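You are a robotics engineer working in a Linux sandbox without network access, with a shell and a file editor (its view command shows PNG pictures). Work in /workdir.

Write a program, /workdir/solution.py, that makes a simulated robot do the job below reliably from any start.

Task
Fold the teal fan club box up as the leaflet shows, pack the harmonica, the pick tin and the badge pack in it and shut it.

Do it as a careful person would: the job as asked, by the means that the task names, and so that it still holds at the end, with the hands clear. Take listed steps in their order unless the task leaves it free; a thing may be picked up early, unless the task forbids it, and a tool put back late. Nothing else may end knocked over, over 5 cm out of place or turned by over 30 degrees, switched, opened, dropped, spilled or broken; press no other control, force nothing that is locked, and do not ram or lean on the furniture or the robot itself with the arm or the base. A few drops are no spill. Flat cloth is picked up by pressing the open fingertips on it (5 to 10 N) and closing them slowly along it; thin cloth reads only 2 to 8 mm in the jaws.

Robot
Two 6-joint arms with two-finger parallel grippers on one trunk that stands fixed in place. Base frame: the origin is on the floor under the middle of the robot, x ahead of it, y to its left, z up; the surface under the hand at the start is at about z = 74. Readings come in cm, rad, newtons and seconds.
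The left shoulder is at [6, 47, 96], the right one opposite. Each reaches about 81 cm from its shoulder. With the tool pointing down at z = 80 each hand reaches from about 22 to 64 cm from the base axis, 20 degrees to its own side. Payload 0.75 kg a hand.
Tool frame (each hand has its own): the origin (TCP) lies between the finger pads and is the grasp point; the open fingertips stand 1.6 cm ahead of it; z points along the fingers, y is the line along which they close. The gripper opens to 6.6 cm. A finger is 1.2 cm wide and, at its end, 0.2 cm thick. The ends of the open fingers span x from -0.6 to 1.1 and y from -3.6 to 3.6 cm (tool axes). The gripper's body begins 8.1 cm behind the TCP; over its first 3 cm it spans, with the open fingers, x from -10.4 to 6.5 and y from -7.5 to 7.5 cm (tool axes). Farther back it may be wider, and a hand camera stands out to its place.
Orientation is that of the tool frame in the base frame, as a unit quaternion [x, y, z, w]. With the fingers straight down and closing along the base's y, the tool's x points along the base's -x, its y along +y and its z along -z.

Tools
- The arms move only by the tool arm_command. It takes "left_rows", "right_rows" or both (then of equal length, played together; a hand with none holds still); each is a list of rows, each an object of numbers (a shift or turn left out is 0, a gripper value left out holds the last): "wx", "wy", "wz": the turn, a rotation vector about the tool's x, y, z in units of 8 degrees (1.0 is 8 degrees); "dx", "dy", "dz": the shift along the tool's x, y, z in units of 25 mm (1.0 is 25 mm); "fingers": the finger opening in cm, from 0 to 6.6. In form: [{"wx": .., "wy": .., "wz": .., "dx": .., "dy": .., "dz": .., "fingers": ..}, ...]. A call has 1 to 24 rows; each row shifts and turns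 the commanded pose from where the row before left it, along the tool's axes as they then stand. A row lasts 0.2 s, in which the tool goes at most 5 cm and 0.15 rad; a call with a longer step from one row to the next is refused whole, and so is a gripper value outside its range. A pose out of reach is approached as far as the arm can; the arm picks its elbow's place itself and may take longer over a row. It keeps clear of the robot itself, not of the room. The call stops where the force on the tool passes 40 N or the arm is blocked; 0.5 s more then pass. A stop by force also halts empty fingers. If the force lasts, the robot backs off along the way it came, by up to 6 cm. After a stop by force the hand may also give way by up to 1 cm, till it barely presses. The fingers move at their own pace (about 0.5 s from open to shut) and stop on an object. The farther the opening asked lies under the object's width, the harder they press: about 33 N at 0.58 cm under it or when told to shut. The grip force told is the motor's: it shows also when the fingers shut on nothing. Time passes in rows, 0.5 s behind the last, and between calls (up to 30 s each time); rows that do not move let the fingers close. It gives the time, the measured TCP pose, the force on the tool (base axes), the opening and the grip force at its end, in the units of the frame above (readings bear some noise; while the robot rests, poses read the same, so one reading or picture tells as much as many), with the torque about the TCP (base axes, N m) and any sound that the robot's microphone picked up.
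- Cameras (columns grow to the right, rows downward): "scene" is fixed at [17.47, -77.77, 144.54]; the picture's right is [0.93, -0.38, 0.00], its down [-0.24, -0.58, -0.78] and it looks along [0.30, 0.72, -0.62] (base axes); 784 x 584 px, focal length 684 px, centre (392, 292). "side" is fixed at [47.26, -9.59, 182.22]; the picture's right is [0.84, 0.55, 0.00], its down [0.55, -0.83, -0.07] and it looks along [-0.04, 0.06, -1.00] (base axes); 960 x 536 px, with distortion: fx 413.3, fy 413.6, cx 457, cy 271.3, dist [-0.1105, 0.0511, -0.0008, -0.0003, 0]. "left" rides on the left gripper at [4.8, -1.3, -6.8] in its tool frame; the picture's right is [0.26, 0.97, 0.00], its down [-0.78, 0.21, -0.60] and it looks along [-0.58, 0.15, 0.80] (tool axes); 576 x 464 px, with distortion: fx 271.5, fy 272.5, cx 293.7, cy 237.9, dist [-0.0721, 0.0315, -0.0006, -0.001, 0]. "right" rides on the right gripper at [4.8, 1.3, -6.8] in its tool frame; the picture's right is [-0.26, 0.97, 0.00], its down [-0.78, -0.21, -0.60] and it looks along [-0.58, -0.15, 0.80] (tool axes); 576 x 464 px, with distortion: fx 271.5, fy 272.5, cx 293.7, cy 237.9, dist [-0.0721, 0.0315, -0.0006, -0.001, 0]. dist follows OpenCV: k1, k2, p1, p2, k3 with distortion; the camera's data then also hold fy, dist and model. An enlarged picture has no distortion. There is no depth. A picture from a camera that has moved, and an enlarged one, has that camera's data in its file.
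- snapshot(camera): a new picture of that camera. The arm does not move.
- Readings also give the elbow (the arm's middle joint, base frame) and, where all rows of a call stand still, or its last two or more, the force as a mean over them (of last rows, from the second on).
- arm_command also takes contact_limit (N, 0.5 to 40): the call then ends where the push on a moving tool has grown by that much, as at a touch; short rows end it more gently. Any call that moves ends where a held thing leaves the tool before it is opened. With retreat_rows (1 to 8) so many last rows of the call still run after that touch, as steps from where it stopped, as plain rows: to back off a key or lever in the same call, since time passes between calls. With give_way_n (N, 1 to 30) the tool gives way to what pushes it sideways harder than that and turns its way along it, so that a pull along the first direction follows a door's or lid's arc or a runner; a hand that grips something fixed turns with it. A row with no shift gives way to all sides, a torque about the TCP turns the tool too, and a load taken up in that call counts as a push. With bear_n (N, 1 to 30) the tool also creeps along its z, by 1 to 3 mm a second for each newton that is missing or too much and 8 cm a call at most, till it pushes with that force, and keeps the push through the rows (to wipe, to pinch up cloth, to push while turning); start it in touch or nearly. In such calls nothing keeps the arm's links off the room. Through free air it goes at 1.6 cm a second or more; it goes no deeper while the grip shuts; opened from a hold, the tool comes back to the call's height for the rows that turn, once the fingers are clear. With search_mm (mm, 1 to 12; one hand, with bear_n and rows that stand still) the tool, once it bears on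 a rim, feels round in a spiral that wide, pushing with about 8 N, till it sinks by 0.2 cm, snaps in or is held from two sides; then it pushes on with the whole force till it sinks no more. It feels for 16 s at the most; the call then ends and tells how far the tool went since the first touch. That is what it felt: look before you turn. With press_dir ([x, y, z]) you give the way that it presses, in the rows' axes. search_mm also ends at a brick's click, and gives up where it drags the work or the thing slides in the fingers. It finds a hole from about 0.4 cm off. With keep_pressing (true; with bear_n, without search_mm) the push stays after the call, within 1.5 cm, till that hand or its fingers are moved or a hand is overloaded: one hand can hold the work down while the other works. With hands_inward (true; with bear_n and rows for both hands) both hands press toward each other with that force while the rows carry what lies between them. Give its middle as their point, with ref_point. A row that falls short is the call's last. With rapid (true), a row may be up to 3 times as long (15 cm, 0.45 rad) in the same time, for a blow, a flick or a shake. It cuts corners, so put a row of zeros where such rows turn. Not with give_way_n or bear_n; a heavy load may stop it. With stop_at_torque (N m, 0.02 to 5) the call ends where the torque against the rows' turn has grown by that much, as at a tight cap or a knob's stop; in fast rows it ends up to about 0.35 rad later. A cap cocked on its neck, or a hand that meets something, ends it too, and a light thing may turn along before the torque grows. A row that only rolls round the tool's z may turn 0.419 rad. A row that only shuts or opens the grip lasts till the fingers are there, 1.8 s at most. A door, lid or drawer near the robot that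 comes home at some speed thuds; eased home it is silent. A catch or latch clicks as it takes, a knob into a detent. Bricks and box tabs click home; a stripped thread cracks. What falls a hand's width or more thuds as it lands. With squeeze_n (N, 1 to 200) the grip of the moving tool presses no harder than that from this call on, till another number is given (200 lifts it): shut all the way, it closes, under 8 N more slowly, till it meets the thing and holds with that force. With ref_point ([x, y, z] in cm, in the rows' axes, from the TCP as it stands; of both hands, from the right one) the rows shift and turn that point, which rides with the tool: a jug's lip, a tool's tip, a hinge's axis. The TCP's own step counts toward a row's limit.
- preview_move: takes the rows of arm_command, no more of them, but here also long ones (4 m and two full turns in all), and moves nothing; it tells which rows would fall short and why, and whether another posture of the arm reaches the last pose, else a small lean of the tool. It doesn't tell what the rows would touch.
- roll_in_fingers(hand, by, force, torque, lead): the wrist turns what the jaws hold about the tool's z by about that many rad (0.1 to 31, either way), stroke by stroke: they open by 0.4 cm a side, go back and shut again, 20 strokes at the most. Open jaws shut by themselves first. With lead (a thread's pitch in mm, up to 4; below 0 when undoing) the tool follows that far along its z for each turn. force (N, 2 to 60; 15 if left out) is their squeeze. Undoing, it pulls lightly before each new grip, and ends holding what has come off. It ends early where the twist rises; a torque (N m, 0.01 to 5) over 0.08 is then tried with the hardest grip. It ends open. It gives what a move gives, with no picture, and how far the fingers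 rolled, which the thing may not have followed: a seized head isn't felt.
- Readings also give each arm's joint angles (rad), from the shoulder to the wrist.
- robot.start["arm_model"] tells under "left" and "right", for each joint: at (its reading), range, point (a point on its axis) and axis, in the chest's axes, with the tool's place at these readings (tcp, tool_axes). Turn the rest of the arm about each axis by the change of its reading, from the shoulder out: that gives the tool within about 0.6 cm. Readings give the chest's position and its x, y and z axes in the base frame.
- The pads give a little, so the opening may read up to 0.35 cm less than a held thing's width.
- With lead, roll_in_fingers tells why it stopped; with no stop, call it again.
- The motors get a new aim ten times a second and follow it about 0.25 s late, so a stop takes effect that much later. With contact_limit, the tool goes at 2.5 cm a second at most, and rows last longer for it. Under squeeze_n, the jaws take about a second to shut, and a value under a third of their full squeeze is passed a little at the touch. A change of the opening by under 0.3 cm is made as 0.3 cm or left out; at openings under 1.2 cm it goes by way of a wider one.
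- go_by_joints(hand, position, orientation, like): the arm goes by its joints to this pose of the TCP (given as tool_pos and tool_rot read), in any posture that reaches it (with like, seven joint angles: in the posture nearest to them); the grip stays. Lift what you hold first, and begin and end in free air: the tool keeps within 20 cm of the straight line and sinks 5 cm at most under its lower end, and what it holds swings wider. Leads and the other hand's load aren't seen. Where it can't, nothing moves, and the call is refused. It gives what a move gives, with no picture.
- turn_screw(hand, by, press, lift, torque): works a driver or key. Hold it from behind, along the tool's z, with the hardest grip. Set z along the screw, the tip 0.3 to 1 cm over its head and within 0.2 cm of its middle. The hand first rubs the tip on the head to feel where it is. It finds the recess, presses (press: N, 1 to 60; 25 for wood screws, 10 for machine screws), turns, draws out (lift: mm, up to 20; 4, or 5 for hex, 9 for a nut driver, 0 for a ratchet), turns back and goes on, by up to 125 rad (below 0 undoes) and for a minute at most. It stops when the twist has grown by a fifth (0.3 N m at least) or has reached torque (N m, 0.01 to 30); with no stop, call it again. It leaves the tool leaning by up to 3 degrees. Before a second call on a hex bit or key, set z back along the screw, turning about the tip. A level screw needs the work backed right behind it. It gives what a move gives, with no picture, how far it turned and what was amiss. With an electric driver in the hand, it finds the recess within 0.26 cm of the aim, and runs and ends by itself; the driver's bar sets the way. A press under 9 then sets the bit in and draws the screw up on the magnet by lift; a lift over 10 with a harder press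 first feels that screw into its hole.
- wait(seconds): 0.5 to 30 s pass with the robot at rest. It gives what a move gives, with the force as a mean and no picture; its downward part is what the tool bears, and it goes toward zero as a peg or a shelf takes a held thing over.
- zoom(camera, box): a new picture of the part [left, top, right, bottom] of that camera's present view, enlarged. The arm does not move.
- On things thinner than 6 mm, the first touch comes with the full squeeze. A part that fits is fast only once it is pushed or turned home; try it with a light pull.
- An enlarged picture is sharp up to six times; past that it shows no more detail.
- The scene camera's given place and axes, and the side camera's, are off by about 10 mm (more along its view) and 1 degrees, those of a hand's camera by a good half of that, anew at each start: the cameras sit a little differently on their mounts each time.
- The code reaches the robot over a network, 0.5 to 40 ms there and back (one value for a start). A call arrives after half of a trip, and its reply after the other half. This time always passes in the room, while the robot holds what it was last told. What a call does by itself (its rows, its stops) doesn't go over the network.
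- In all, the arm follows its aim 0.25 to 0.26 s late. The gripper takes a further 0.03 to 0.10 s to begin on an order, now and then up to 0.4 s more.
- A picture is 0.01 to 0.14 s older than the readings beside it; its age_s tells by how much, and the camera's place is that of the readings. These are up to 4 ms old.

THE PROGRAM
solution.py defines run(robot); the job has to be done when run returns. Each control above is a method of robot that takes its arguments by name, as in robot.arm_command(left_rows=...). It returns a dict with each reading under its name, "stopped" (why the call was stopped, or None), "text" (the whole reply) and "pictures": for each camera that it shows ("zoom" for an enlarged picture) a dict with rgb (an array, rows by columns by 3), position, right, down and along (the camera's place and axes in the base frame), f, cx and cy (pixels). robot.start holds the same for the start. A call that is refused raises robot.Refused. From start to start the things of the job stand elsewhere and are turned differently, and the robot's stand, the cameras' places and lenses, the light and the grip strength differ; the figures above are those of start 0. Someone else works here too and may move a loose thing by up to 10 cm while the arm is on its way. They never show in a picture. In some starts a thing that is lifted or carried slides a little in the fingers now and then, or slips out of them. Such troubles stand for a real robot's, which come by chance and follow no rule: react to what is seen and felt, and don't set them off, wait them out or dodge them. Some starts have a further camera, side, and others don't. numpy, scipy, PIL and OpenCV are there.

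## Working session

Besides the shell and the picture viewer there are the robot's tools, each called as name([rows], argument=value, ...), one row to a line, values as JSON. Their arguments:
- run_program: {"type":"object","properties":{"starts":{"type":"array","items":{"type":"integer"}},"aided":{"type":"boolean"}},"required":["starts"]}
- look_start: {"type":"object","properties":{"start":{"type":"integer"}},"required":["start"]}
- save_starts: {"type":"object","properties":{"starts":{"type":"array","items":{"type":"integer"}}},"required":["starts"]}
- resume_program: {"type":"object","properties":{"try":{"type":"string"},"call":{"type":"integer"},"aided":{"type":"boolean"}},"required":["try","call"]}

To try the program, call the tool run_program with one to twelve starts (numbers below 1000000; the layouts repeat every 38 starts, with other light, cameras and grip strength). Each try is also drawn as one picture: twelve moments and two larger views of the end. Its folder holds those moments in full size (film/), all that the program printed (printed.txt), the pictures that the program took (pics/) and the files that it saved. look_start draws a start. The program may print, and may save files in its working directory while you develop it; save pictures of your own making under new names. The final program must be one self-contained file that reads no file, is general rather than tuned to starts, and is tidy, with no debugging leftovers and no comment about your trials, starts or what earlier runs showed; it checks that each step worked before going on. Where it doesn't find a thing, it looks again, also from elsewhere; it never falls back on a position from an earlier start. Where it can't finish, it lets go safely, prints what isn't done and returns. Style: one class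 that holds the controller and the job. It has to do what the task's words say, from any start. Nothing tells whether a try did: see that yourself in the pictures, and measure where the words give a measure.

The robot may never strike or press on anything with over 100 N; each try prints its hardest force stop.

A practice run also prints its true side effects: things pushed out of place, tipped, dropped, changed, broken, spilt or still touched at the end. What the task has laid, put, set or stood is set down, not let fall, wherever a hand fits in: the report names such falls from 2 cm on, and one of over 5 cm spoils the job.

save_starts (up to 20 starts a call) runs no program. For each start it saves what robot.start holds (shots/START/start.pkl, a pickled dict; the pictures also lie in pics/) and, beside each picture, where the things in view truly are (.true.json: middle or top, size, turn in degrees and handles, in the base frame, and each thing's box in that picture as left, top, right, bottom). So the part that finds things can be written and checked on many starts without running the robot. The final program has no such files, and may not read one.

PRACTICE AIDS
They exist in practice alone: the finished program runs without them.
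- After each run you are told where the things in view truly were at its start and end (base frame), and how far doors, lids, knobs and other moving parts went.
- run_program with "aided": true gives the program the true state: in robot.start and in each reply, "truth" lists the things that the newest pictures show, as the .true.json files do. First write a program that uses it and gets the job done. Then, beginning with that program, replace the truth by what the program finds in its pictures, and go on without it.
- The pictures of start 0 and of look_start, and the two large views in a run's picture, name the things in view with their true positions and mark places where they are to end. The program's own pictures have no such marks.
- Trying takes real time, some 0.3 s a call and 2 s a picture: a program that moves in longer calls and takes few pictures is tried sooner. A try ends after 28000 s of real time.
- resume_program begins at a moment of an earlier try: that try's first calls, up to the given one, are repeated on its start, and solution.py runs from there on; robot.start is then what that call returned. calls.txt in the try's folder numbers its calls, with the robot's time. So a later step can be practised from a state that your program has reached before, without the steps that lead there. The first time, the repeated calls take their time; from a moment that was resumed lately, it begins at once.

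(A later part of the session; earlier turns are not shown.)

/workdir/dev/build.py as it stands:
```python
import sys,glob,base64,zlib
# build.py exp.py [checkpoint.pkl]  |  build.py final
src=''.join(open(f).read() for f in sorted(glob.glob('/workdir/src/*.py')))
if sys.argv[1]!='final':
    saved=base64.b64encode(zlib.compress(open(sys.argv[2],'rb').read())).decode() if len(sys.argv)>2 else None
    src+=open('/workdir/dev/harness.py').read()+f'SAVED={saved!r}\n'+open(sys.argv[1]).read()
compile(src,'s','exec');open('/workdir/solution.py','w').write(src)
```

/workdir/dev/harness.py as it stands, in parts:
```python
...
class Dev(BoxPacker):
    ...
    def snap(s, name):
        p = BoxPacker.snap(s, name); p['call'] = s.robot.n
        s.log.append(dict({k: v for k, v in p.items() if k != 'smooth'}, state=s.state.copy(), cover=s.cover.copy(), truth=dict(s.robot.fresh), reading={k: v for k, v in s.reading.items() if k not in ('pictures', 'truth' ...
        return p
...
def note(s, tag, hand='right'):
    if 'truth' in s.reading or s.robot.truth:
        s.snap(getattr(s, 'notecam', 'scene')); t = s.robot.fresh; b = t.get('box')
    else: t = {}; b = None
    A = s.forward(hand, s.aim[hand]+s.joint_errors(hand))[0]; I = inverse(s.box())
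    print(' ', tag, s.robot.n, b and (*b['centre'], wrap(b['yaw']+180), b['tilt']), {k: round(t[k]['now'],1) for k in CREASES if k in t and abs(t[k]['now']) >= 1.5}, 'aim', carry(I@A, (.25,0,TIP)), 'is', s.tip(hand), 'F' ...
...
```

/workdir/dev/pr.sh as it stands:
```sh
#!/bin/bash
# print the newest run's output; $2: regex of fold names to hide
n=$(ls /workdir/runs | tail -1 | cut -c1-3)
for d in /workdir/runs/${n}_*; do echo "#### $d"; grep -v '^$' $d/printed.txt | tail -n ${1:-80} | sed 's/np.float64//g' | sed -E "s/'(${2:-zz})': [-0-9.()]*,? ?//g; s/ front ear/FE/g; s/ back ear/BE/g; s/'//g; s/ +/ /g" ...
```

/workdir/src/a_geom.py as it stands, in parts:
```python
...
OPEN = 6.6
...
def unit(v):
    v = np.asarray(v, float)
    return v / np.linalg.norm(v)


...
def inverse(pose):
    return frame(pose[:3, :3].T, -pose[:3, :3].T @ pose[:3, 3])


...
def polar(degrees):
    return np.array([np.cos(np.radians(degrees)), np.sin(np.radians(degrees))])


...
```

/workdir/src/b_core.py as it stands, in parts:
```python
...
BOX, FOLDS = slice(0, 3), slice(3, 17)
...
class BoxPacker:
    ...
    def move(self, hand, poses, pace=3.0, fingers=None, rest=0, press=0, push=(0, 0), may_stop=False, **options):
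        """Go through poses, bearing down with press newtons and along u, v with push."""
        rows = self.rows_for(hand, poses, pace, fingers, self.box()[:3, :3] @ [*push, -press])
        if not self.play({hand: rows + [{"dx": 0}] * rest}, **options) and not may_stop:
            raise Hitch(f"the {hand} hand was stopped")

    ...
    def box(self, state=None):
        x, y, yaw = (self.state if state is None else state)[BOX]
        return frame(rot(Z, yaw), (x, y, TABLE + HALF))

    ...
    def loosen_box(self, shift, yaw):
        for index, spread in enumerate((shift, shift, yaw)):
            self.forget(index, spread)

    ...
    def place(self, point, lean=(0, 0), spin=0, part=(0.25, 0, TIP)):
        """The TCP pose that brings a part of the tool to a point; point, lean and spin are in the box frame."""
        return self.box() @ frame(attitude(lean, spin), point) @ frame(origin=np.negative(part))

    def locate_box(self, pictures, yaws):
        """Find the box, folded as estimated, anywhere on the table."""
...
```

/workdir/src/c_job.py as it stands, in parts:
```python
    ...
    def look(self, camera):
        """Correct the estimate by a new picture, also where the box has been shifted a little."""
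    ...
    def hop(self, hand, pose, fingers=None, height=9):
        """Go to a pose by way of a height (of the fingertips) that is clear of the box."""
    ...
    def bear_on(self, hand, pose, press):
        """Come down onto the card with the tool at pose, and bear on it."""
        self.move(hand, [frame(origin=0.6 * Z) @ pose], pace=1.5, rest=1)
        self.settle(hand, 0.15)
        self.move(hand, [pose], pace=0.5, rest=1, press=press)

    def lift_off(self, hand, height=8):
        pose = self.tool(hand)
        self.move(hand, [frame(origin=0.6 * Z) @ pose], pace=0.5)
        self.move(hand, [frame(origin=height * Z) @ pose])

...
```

```bash
cd /workdir; dev/pr.sh 80
```

```text
#### /workdir/runs/041_start2
 down (0, -3) (0, 0) 20 42 (35.2, -20.2, 74.1, 0.0, 0) {} aim [-0. -3. 0.25] is [-0.19 -3.25 0.08] F [-7. -4. 28.] w 6.47 0.0
 asked [6. 0. 0.] hand [6.16 0.03] -0.289929869795565
 up 46 (41.3, -20.1, 74.1, -1.0, 0) {} aim [ 2.95 -3.21 8.03] is [ 2.99 -3.28 7.85] F [ 0. 1. -4.] w 6.59 0.0
 box [ 6.03 0.06 -1.28]
 down (0, -3) (0, 0) 20 55 (41.3, -20.1, 74.1, -1.0, 0) {} aim [-0. -3. 0.25] is [-0.3 -3.14 0.07] F [-3. -2. 29.] w 6.47 0.1
 asked [ -6. 0. -15.] hand [-6.12 0.16] -13.69963498472624
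 up 59 (35.5, -19.7, 74.1, -7.0, 0) {} aim [-3.74 -3.42 8.12] is [-3.84 -3.3 8.09] F [-1. -1. -3.] w 6.59 0.3
 box [-5.73 0.44 -5.43]
 down (0, -3) (0, 0) 20 69 (35.5, -19.7, 74.1, -7.0, 0) {} aim [-0. -3. 0.25] is [-0.15 -3.28 0.1 ] F [-9. -8. 28.] w 6.51 0.1
 asked [ 0. 0. 20.] hand [-0.2 -0.45] 17.67334350603056
 up 73 (36.3, -19.1, 74.1, -6.0, 0) {} aim [ 0.07 -3.71 8.14] is [ 0.1 -3.81 8.04] F [ 0. -0. -5.] w 6.59 0.0
 box [0.8 0.65 0.57]
 down (0, -3) (0, 25) 20 82 (36.3, -19.1, 74.1, -6.0, 0) {} aim [ 0. -3. 0.25] is [-0.15 -3.14 0.33] F [-7. -6. 30.] w 6.59 0.0
 STOPPED call 83 stopped in row 3 (right hand): the force on the tool passed its limit at 40 N (the readings are from after the stop); the commanded pose is now the measured one
 asked [ 6. 0. 15.] hand [1.57 0.09] 0.962704526365612
 up 86 (37.7, -19.0, 74.1, -6.0, 0) {} aim [-1.93 -2.99 8.37] is [-2.5 -2.89 8.14] F [ 0. -0. -4.] w 6.59 0.0
 box [1.41 0.12 0.72]
 down (0, -3) (0, 0) 20 97 (37.7, -19.0, 74.1, -6.0, 0) {} aim [-0. -3. 0.25] is [-0.27 -3.17 0.08] F [-3. -3. 27.] w 0.0 21.1
 asked [-6. 0. 0.] hand [-6.25 0.34] 0.12360292257688865
 up 101 (31.6, -18.6, 74.1, -2.0, 0) {} aim [-3.52 -3.15 8.15] is [-3.62 -3.07 8.21] F [-0. -0. -4.] w 0.0 20.9
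 box [-6.14 0.5 3.39]
 down (0, -3) (0, 0) 8 112 (31.6, -18.6, 74.1, -2.0, 0) {} aim [-0. -3. 0.25] is [-0.3 -3.4 0.12] F [-1. -2. 18.] w 6.59 0.1
 asked [ 6. 0. -15.] hand [ 6.39 -0.05] -14.281683495688053
 up 116 (37.1, -18.2, 74.1, -10.0, 0) {} aim [ 2.66 -2.82 8.09] is [ 2.99 -3.12 7.96] F [-1. -0. -4.] w 6.59 0.1
 box [ 5.5 0.25 -8.13]
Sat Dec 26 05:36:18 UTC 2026
```

```bash
cd /workdir; cat > dev/e12.py <<'E'
def experiment(j):
    def stir(spot, spin, turn_by, press, rock, bias=0, strokes=((0,-7),(0,0))):
        j.hop('right', j.place((*spot, 6), (0,0), spin), OPEN); j.look('right')
        j.bear_on('right', j.place((*spot, 0.25), (0,0), spin), 10)
        start = j.state[BOX].copy(); last = start.copy(); I = inverse(j.box())
        for k, s in enumerate(strokes):
            goal = start + (*s, turn_by * (k + 1) / len(strokes))
            way = (goal - last)[:2] @ j.box()[:2, :2]
            poses = [j.box(last + n / 12 * (goal - last)) @ I @ j.place((*spot, 0.25), (bias + rock * np.sin(n * np.pi / 6)) * polar(spin + 90), spin) for n in range(1, 13)]
            j.move('right', poses, 1.0, press=press, push=0.4 * press * unit(way), may_stop=True); last = goal
        j.state[BOX] = start + (0, 0, turn_by / 2); j.loosen_box(2, 8)
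        j.lift_off('right', 8); j.note('  up')
        j.locate_box([j.snap('scene'), j.snap('right')], j.state[2] + np.arange(-21, 22, 3)); j.look('scene'); j.look('right'); print('   box', spot, spin, turn_by, press, rock, bias, j.state[BOX] - start)
    stir((0, -3), 90, 30, 16, 0)
    stir((0, -3), 90, -30, 16, 0, 1)
    stir((0, -3), 90, 30, 16, 0, -1)
    stir((0, -3), 90, -30, 16, 2)
    stir((0, -3), -90, 30, 16, 2)
    stir((0, -3), -90, -30, 16, 0)
    stir((0, -3), -90, 30, 16, 0, 1)
    stir((0, -3), -90, -30, 16, 0, -1)
    stir((0, -11.2), 90, 30, 16, 2)
    stir((0, -11.2), 90, -30, 16, 0)
E
python3 dev/build.py dev/e12.py runs/020_start2/ck_slid.pkl; python3 dev/mock.py 2
```

```text
Traceback (most recent call last):
  File "<string>", line 1133, in run
  File "<string>", line 1160, in experiment
  File "<string>", line 1148, in stir
  File "<string>", line 784, in hop
  File "<string>", line 520, in move
  File "<string>", line 510, in rows_for
  File "<string>", line 486, in trace
Hitch: the right hand cannot reach [  9.1 -67.7  84.6] 49 14
```

resume_program(try="020_start2", call=35, aided=true)

```text
start 2: the program ran to its end; ended at 203 s after 149 calls; force stops 3, the hardest at 40 N; side effects: none; picture: runs/042_start2/film.png
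truly, at the start (base frame, cm): teal fan club box middle [39.8, -9.8, 74.1], turned 174.0 degrees; harmonica middle [49.1, 19.6, 75.8], turned 95.0 degrees; teal fan club box inside top [39.8, -9.9, 74.3], turned 174.0 degrees; pick tin middle [41.1, 18.8, 75.8], turned 95.0 degrees; badge pack middle [31.6, 18.0, 75.9], turned 95.0 degrees; teal fan club box right side middle [29.2, -8.7, 74.1], turned to -0.0 degrees (shut 90.0, open 0.0); teal fan club box right front ear middle [30.3, 2.5, 74.1], turned to -0.0 degrees (shut 90.0, open 0.0); teal fan club box right back ear middle [28.1, -19.8, 74.1], turned to 0.0 degrees (shut 90.0, open 0.0); picking board middle [39.6, 18.7, 74.4], turned 95.0 degrees; teal fan club box front wall middle [40.9, 1.3, 74.1], turned to -0.0 degrees (shut 90.0, open 0.0); teal fan club box back wall middle [38.7, -20.9, 74.1], turned to -0.0 degrees (shut 90.0, open 0.0); teal fan club box wall top middle [41.2, 4.2, 74.1], turned to -0.0 degrees (shut 90.0, open 0.0); teal fan club box inner wall middle [41.5, 7.0, 74.1], turned to 0.0 degrees (shut 90.0, open 0.0); teal fan club box left side middle [50.4, -10.8, 74.1], turned to -0.0 degrees (shut 90.0, open 0.0); teal fan club box right lid wing middle [28.0, -30.9, 74.1], turned to 0.0 degrees (shut 90.0, open 0.0); teal fan club box left front ear middle [51.5, 0.4, 74.1], turned to -0.0 degrees (shut 90.0, open 0.0)
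truly, at the end (base frame, cm): teal fan club box middle [36.5, -33.9, 74.2], turned -161.0 degrees; harmonica middle [49.1, 19.6, 75.8], turned 95.0 degrees; teal fan club box inside top [36.5, -34.1, 74.3], turned -161.0 degrees; pick tin middle [41.1, 18.8, 75.8], turned 95.0 degrees; badge pack middle [31.6, 18.0, 75.9], turned 95.0 degrees; teal fan club box back wall middle [40.1, -44.5, 74.1], turned to 0.0 degrees (shut 90.0, open 0.0); teal fan club box right back ear middle [30.1, -47.9, 74.2], turned to 0.3 degrees (shut 90.0, open 0.0); teal fan club box left back ear middle [50.2, -40.9, 74.2], turned to 0.6 degrees (shut 90.0, open 0.0); teal fan club box lid middle [43.7, -54.5, 74.1], turned to -0.0 degrees (shut 90.0, open 0.0); teal fan club box right side middle [26.4, -37.4, 74.2], turned to 0.5 degrees (shut 90.0, open 0.0); teal fan club box left side middle [46.5, -30.4, 74.2], turned to 0.5 degrees (shut 90.0, open 0.0); teal fan club box right lid wing middle [34.7, -58.0, 74.2], turned to 0.7 degrees (shut 90.0, open 0.0); teal fan club box left lid wing middle [52.9, -51.7, 74.2], turned to 0.7 degrees (shut 90.0, open 0.0); teal fan club box front wall middle [32.8, -23.4, 74.2], turned to -0.0 degrees (shut 90.0, open 0.0); teal fan club box right front ear middle [22.7, -26.8, 74.2], turned to 0.1 degrees (shut 90.0, open 0.0); teal fan club box wall top middle [31.8, -20.7, 74.1], turned to 0.0 degrees (shut 90.0, open 0.0)
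truly, parts that move: teal fan club box right side turns from 90 (shut) to 0 (open) degrees: -0 at the start, -0 to 0.5 on the way, 0.5 at the end; teal fan club box right front ear turns from 90 (shut) to 0 (open) degrees: -0 at the start, -0 to 0.3 on the way, 0.1 at the end; teal fan club box right back ear turns from 90 (shut) to 0 (open) degrees: 0 at the start, 0 to 0.3 on the way, 0.3 at the end; teal fan club box front wall turns from 90 (shut) to 0 (open) degrees: -0 at the start, -0 to 0.3 on the way, -0 at the end; teal fan club box back wall turns from 90 (shut) to 0 (open) degrees: -0 at the start, -0 to 0.2 on the way, 0 at the end; teal fan club box wall top turns from 90 (shut) to 0 (open) degrees: -0 at the start, -0 to -0 on the way, 0 at the end; teal fan club box inner wall turns from 90 (shut) to 0 (open) degrees: 0 at the start, 0 to 0 on the way, 0 at the end; teal fan club box left side turns from 90 (shut) to 0 (open) degrees: -0 at the start, -0 to 0.5 on the way, 0.5 at the end
```

```bash
cd /workdir; dev/pr.sh 80
```

```text
#### /workdir/runs/042_start2
 up 45 (36.0, -19.4, 74.1, 13.0, 0) {} aim [ 0.75 -3.22 8.07] is [ 0.68 -3.21 7.93] F [ 0. -1. -4.] w 6.59 0.0
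 box (0, -3) 90 30 16 0 0 [ 0.78 0.78 13.5 ]
 up 60 (35.1, -20.7, 74.1, 7.0, 0) {} aim [-0.63 -3.12 8.13] is [-0.67 -3.33 8.09] F [ 1. -0. -5.] w 6.59 0.0
 box (0, -3) 90 -30 16 0 1 [-0.94 -1.25 -6.32]
 STOPPED call 71 stopped in row 12 (right hand): the force on the tool passed its limit at 40 N (the readings are from after the stop); the commanded pose is now the measured one
 up 74 (36.2, -22.6, 74.1, 15.0, 0) {} aim [-0.26 -4.33 8.07] is [-0.42 -4.37 7.87] F [ 1. -0. -4.] w 6.59 0.0
 box (0, -3) 90 30 16 0 -1 [ 1.14 -1.87 8.5 ]
 up 89 (35.3, -22.4, 74.1, 11.0, 0) {} aim [-0.93 -3.31 8.09] is [-1.07 -3.42 8.07] F [ 0. 0. -4.] w 6.59 0.0
 box (0, -3) 90 -30 16 2 0 [-0.91 0.19 -4.85]
 up 103 (36.6, -21.7, 74.1, 17.0, 0) {} aim [ 0.59 -3.24 8.11] is [ 0.33 -3.36 7.84] F [-0. -0. -4.] w 6.59 0.0
 box (0, -3) -90 30 16 2 0 [1.24 0.66 5.81]
 STOPPED call 115 stopped in row 6 (right hand): the force on the tool passed its limit at 40 N (the readings are from after the stop); the commanded pose is now the measured one
 up 118 (36.3, -25.5, 74.1, 13.0, 0) {} aim [-0.35 -8.24 8.07] is [-0.36 -8.39 8.06] F [-1. -0. -4.] w 6.59 0.1
 box (0, -3) -90 -30 16 0 0 [-0.36 -3.78 -3.82]
 STOPPED call 128 stopped in row 4 (right hand): the force on the tool passed its limit at 40 N (the readings are from after the stop); the commanded pose is now the measured one
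 up 131 (37.0, -32.2, 74.1, 19.0, 0) {} aim [-3.4 -8.86 8.03] is [-3.55 -8.97 7.86] F [-1. -0. -4.] w 6.59 0.1
 box (0, -3) -90 30 16 0 1 [ 0.71 -6.63 5.82]
 up 147 (36.3, -34.0, 74.1, 14.0, 0) {} aim [-0.57 -3.1 8.09] is [-0.43 -3.29 7.99] F [-0. -0. -4.] w 6.59 0.0
 box (0, -3) -90 -30 16 0 -1 [-0.62 -1.78 -4.69]
 up 163 (38.3, -32.8, 74.2, 31.0, 0) {} aim [ 2.56 -11.01 8.01] is [ 2.56 -11.24 7.83] F [ 1. 2. -3.] w 6.59 0.0
 box (0, -11.2) 90 30 16 2 0 [ 1.9 1.17 17.15]
 up 180 (36.5, -33.9, 74.2, 19.0, 0) {} aim [ -2.78 -10.08 8.06] is [ -2.63 -10.05 8.14] F [-1. -1. -4.] w 6.59 0.1
 box (0, -11.2) 90 -30 16 0 0 [ -1.78 -1.12 -11.75]
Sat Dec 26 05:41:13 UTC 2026
```

```bash
cd /workdir; ls; wc -l src/*.py dev/*.py; cat src/a_geom.py
```

```text
dev
pics
runs
shots
solution.py
src
src_v1
start0
   335 src/a_geom.py
   419 src/b_core.py
   313 src/c_job.py
    39 dev/base0.py
     7 dev/build.py
    17 dev/cal.py
    15 dev/cal1.py
    41 dev/cal2.py
    17 dev/cal3.py
    29 dev/e1.py
     9 dev/e10.py
    11 dev/e11.py
    23 dev/e12.py
    21 dev/e2.py
    19 dev/e3.py
    29 dev/e4.py
    16 dev/e5.py
     8 dev/e6.py
    13 dev/e7.py
     9 dev/e8.py
    14 dev/e9.py
    29 dev/fing.py
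    77 dev/harness.py
    19 dev/kp.py
    17 dev/layouts.py
    13 dev/lib.py
    66 dev/mock.py
    10 dev/mont.py
    13 dev/moves.py
    15 dev/qual.py
    17 dev/replay.py
    13 dev/retrack.py
    15 dev/show.py
    10 dev/t_find.py
   123 dev/vis.py
  1841 total
"""Fold the teal mailer box as its leaflet shows, pack the three gifts and shut the lid.

Lengths are in cm and fold angles in degrees.  The box frame has its origin in the middle
of the floor panel: u points to the far side, v to the front wall, w up.
"""
import itertools

import cv2
import numpy as np
from scipy.ndimage import gaussian_filter1d
from scipy.spatial.transform import Rotation

TABLE = 74.0
HALF = 0.15  # half the card's thickness
HANDS = ("left", "right")
OPEN = 6.6
TIP = 1.6  # the fingertips' lead over the TCP
DOWN = np.diag([-1.0, 1.0, -1.0])
X, Y, Z = np.eye(3)
SIGN = {"far": 1, "near": -1, "front": 1, "back": -1}


class Trouble(Exception):
    """A step could not be done."""


class Hitch(Trouble):
    """Something went otherwise than planned; the step may be tried again."""


# ---------------------------------------------------------------- geometry

def unit(v):
    v = np.asarray(v, float)
    return v / np.linalg.norm(v)


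def turn(vector):
    """Rotation matrix of a rotation vector in radians."""
    return cv2.Rodrigues(np.asarray(vector, float))[0]


def rot(axis, degrees):
    return turn(unit(axis) * np.radians(degrees))


def rotvec(matrix):
    return Rotation.from_matrix(matrix).as_rotvec()


def frame(rotation=np.eye(3), origin=(0, 0, 0)):
    pose = np.eye(4)
    pose[:3, :3], pose[:3, 3] = rotation, origin
    return pose


def about(point, rotation):
    return frame(rotation, point - rotation @ point)


def inverse(pose):
    return frame(pose[:3, :3].T, -pose[:3, :3].T @ pose[:3, 3])


def carry(pose, points):
    return np.asarray(points, float) @ pose[:3, :3].T + pose[:3, 3]


def twist(six):
    return frame(turn(six[3:]), six[:3])


def polar(degrees):
    return np.array([np.cos(np.radians(degrees)), np.sin(np.radians(degrees))])


def wrap(degrees):
    return (degrees + 180) % 360 - 180


def within(polygon, points):
    a, b = polygon, np.roll(polygon, -1, 0)
    x, y = points[:, :1], points[:, 1:2]
    cut = (b[:, 0] - a[:, 0]) * (y - a[:, 1]) / (b[:, 1] - a[:, 1] + 1e-12) + a[:, 0]
    return (((a[:, 1] > y) != (b[:, 1] > y)) & (x < cut)).sum(1) % 2 == 1


def attitude(lean, spin):
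    """Tool axes: fingers down, spun about the vertical, then leant so that they point along lean."""
    return turn(np.radians([lean[1], -lean[0], 0])) @ rot(Z, spin) @ DOWN


def lean_and_spin(rotation):
    along = rotation[:, 2]
    size = np.hypot(*along[:2])
    lean = along[:2] / max(size, 1e-9) * np.degrees(np.arctan2(size, -along[2]))
    upright = turn(np.radians([-lean[1], lean[0], 0])) @ rotation
    return lean, np.degrees(np.arctan2(-upright[0, 1], upright[1, 1]))


# ---------------------------------------------------------------- the blank

def make_panels():
    """Name -> (parent, point on the crease, crease axis, anticlockwise outline when flat)."""
    def mirrored(half):
        return half + [(-u, v) for u, v in half[::-1]]

    panels = {
        "floor": (None, (0, 0), (1, 0), mirrored([(8.15, -8.66), (8.15, 8.66)])),
        "front": ("floor", (0, 8.66), (1, 0), mirrored([(8.15, 8.66), (8.15, 13.66)])),
        "top": ("front", (0, 13.66), (1, 0), mirrored([(7.82, 13.66), (7.82, 14.32)])),
        "inner": ("top", (0, 14.32), (1, 0), mirrored(
            [(7.82, 14.32), (7.57, 19.1), (6.15, 19.1), (5.95, 19.4), (2.95, 19.4), (2.75, 19.1)])),
        "back": ("floor", (0, -8.66), (-1, 0), mirrored([(8.15, -13.66), (8.15, -8.66)])),
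        "lid": ("back", (0, -13.66), (-1, 0), mirrored([(7.82, -29.8), (7.82, -13.66)])),
        "flap": ("lid", (0, -29.8), (-1, 0), mirrored([(6.05, -33.95), (7.2, -29.8)])),
    }
    for name, sign in (("near", -1), ("far", 1)):
        parts = {
            "": ("floor", (8.15, 0), (0, -sign), [(8.15, -8.33), (13.15, -8.33), (13.15, 8.33), (8.15, 8.33)]),
            " front ear": (name, (0, 8.33), (1, 0),
                           [(8.45, 8.33), (12.98, 8.33), (12.98, 12.15), (12.0, 14.26), (8.45, 14.26)]),
            " back ear": (name, (0, -8.33), (-1, 0),
                          [(8.45, -14.14), (11.98, -14.14), (12.98, -12.1), (12.98, -8.33), (8.45, -8.33)]),
            " wing": ("lid", (7.82, 0), (0, -sign), [(7.82, -29.1), (11.87, -27.6), (11.87, -18.8), (10.92, -16.95),
                                                     (9.83, -15.47), (8.85, -14.68), (7.82, -14.27)]),
        }
        for part, (parent, (u, v), axis, outline) in parts.items():
            panels[name + part] = (parent, (sign * u, v), axis, [(sign * a, b) for a, b in outline][::sign])
    return {name: (parent, np.array([*point, 0.0]), np.array([*axis, 0.0]), np.array(outline, float))
            for name, (parent, point, axis, outline) in panels.items()}


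PANELS = make_panels()
NAMES = list(PANELS)
CREASES = NAMES[1:]
SEARCHED_WITH = {"front": "inner", "back": "lid"}
SLOTS = [np.array([(u + a * 1.8, 8.0 + b * 0.21) for a, b in ((-1, -1), (-1, 1), (1, 1), (1, -1))])
         for u in (-4.45, 4.45)]


def carried_by(crease, panel):
    return panel is not None and (panel == crease or carried_by(crease, PANELS[panel][0]))


CARRIES = np.array([[carried_by(crease, panel) for panel in NAMES] for crease in CREASES])


def springback(angle):
    """The angle at which a crease comes to rest after being bent that far."""
    return max(0, 0.6 * (angle - 15))


def panel_frames(box, angles):
    frames = {"floor": box}
    for name, angle in zip(CREASES, angles):
        parent, point, axis, _ = PANELS[name]
        frames[name] = frames[parent] @ about(point, rot(axis, angle))
    return np.array([frames[name] for name in NAMES])


def make_edges(step=0.5):
    """Points along all cut edges: panel number, place on the flat blank, direction."""
    outlines = [(k, PANELS[name][3]) for k, name in enumerate(NAMES)] + [(0, slot) for slot in SLOTS]
    panel, place, way = [], [], []
    for k, outline in outlines:
        for a, b in zip(outline, np.roll(outline, -1, 0)):
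            count = int(np.linalg.norm(b - a) / step)
            for share in (np.arange(count) + 0.5) / max(count, 1):
                point, along = a + share * (b - a), unit(b - a)
                beyond = (point + 0.05 * np.array([along[1], -along[0]]))[None]
                crease = any(within(other, beyond)[0] for _, other in outlines[:len(NAMES)])
                in_slot = any(within(slot, beyond)[0] for slot in SLOTS)
                panel.append((k, crease and not in_slot))
                place.append([*point, 0])
                way.append([*along, 0])
    return np.array(panel)[:, 0], np.array(panel)[:, 1] == 1, np.array(place), np.array(way)


EDGE_PANEL, EDGE_IS_CREASE, EDGE_PLACE, EDGE_WAY = make_edges()


def first_hit(frames, eye, rays):
    """How far along each ray the first panel lies, and its number (-1 for none)."""
    depth, which = np.full(len(rays), np.inf), np.full(len(rays), -1)
    for k, pose in enumerate(frames):
        start, way = carry(inverse(pose), eye), rays @ pose[:3, :3]
        for face in (-HALF, HALF):
            reach = (face - start[2]) / np.where(abs(way[:, 2]) < 1e-9, 1e-9, way[:, 2])
            spot = (start + reach[:, None] * way)[:, :2]
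            hit = (reach > 0) & (reach < depth) & within(PANELS[NAMES[k]][3], spot)
            if k == 0:
                hit &= ~within(SLOTS[0], spot) & ~within(SLOTS[1], spot)
            depth[hit], which[hit] = reach[hit], k
    return depth, which


# ---------------------------------------------------------------- pictures

def read_picture(data):
    axes = np.column_stack([data["right"], data["down"], data["along"]])
    return {"rgb": data["rgb"],
            "smooth": cv2.GaussianBlur(data["rgb"].astype("f4"), (0, 0), 0.8),
            "pose": frame(Rotation.from_matrix(axes).as_matrix(), data["position"]),
            "lens": np.array([[data["f"], 0, data["cx"] - 0.5], [0, data.get("fy", data["f"]), data["cy"] - 0.5],
                              [0, 0, 1.0]]),
            "dist": np.array(data.get("dist", np.zeros(5)), float)}


def project(picture, pose, points):
    """Pixels of base-frame points for a camera at pose; far outside the picture for points behind it."""
    local = carry(inverse(pose), points)
    depth = np.maximum(local[..., 2], 1e-3)
    x, y = np.clip(local[..., 0] / depth, -3, 3), np.clip(local[..., 1] / depth, -3, 3)
    k1, k2, p1, p2, k3 = picture["dist"]
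    r = x * x + y * y
    gain = 1 + r * (k1 + r * (k2 + r * k3))
    bent = np.stack([x * gain + 2 * p1 * x * y + p2 * (r + 2 * x * x),
                     y * gain + p1 * (r + 2 * y * y) + 2 * p2 * x * y], -1)
    return np.where(local[..., 2:] > 1, bent * np.diag(picture["lens"])[:2] + picture["lens"][:2, 2], -1e4)


def rays_of(picture, pose, pixels):
    flat = cv2.undistortPoints(np.asarray(pixels, float).reshape(-1, 1, 2), picture["lens"], picture["dist"])
    return np.column_stack([flat.reshape(-1, 2), np.ones(len(flat))]) @ pose[:3, :3].T


def in_view(picture, pixels, margin=3):
    height, width = picture["rgb"].shape[:2]
    return ((pixels > margin) & (pixels < (width - 1 - margin, height - 1 - margin))).all(-1)


def colours_at(picture, pixels):
    return cv2.remap(picture["smooth"], pixels[..., 0].astype("f4"), pixels[..., 1].astype("f4"), cv2.INTER_LINEAR)


def tealness(colours):
    return (colours[..., 1] - colours[..., 0]) / (colours[..., 1] + colours[..., 0] + 12)


def visible_edges(picture, pose, frames, wanted=True):
    """Where the camera sees a teal face end: edge number, point in its panel, pixel, outward normal."""
    own = frames[EDGE_PANEL]

    def placed(local):
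        return np.einsum("nij,nj->ni", own[:, :3, :3], local) + own[:, :3, 3]

    def pixels_of(local):
        return project(picture, pose, placed(local))

    middle = pixels_of(EDGE_PLACE)
    normal = (pixels_of(EDGE_PLACE + 0.05 * EDGE_WAY) - middle)[:, ::-1] * (1, -1)
    normal /= np.linalg.norm(normal, axis=1)[:, None] + 1e-9
    normal *= np.sign(((pixels_of(EDGE_PLACE + 0.05 * np.cross(EDGE_WAY, Z)) - middle) * normal).sum(1))[:, None]
    face = np.sign(((pose[:3, 3] - own[:, :3, 3]) * own[:, :3, 2]).sum(1))
    cut_width = 2 * ((pixels_of(EDGE_PLACE - HALF * face[:, None] * Z) - middle) * normal).sum(1)
    face = np.where(EDGE_IS_CREASE & (cut_width > 0), -face, face)
    cut_width = np.where(EDGE_IS_CREASE, 0, np.maximum(cut_width, 0))
    local = EDGE_PLACE + HALF * face[:, None] * Z
    pixels = pixels_of(local)
    index = np.flatnonzero(in_view(picture, pixels) & normal.any(1) & wanted)
    if len(index):
        beyond = pixels[index] + (cut_width[index, None] + 1) * normal[index]
        depth, behind = first_hit(frames, pose[:3, 3], rays_of(picture, pose, beyond))
        free = depth > carry(inverse(pose), placed(local)[index])[:, 2] + 0.8
        index = index[free & ((behind < 0) | (cut_width[index] > 1.5))]
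    return index, local[index], pixels[index], normal[index]


def best_peak(strength, allowed, steps, reach):
    """For each row, the offset of the strongest allowed peak (nearer ones are favoured) and its height."""
    peak = (strength >= np.roll(strength, 1, 1)) & (strength > np.roll(strength, -1, 1))
    score = np.where(peak & allowed & (abs(steps) <= reach), strength * np.exp(-0.5 * (steps / reach) ** 2), 0)
    rows, k = np.arange(len(score)), np.clip(score.argmax(1), 1, len(steps) - 2)
    a, b, c = strength[rows, k - 1], strength[rows, k], strength[rows, k + 1]
    return steps[k] + 0.25 * (a - c) / np.minimum(a - 2 * b + c, -1e-6), score.max(1)


def match_outline(picture, pixels, normals, reach):
    """Search along each normal for the end of the teal: found, offset."""
    steps = np.arange(-np.max(reach) - 6, np.max(reach) + 6.01, 0.5)
    colours = colours_at(picture, pixels[:, None] + steps[None, :, None] * normals[:, None])
    red, teal = colours[..., 0], tealness(colours)
    inside, red_inside = np.roll(teal, 4, 1), np.roll(red, 4, 1)
    tan_outside = np.max([(np.roll(teal, -k, 1) < 0.5 * inside) & (np.roll(red, -k, 1) > 1.05 * red_inside)
                          for k in (2, 4, 7)], 0)
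    fall = np.gradient(gaussian_filter1d(red - colours[..., 1], 1.0, axis=1), axis=1)
    offset, score = best_peak(fall, (inside > 0.1) & tan_outside, steps, np.reshape(reach, (-1, 1)))
    return score > 1, offset


def edge_votes(picture, pixels, normals):
    """How well the picture bears out these edges."""
    if len(pixels) == 0:
        return 0
    found = match_outline(picture, pixels, normals, 4.0)[0]
    inside = colours_at(picture, (pixels - 5 * normals)[None])[0]
    return np.where(found, 1, -0.3 * (tealness(inside) > 0.1) - (tealness(inside) < -0.06) * (inside[:, 0] > 70)).sum()


def agreement(picture, pixels, normals):
    """How many of these edge points the picture shows, and how many it belies."""
    if len(pixels) == 0:
        return 0, 0
    found = match_outline(picture, pixels, normals, 3.0)[0]
    inside, outside = (teal_evidence(colours_at(picture, (pixels + k * normals)[None])[0]) for k in (-4, 8))
    return found.sum(), (~found & ((inside < 0) | (inside + outside == 2))).sum()


MAP_ORIGIN, MAP_CELL, MAP_SHAPE = np.array([0.0, -80.0]), 0.5, (200, 280)
MAP_XY = MAP_ORIGIN + MAP_CELL * np.dstack(np.meshgrid(*map(np.arange, MAP_SHAPE), indexing="ij"))


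def from_above(picture, pose, height, places=MAP_XY):
    """The picture's colours on a level grid; black where it shows nothing."""
    points = np.dstack([places, np.full(places.shape[:2], height)])
    return colours_at(picture, project(picture, pose, points))


def teal_evidence(colours):
    """1 for the card's teal, -1 for anything else that is bright, 0 for the robot and for shade."""
    teal = tealness(colours)
    return (teal > 0.12) * 1.0 - ((teal < -0.04) & (colours[..., 0] > 60))


def silhouette_score(evidence, corners, view, yaw):
    """For each cell of a map, how well the box fits there; corners are its panels', view is the line of sight."""
    half = 90
    mask = np.zeros((2 * half + 1,) * 2, "u1")
    for panel in corners:
        turned = panel @ rot(Z, yaw).T
        cells = (turned - turned[:, 2:] * view / view[2])[:, :2] / MAP_CELL + half
        cv2.fillPoly(mask, [np.round(cells[:, ::-1]).astype("i4")], 1)
    template = 2.0 * mask - cv2.dilate(mask, np.ones((13, 13), "u1"))
    return cv2.filter2D(evidence, -1, template / mask.sum(), borderType=cv2.BORDER_CONSTANT)
```

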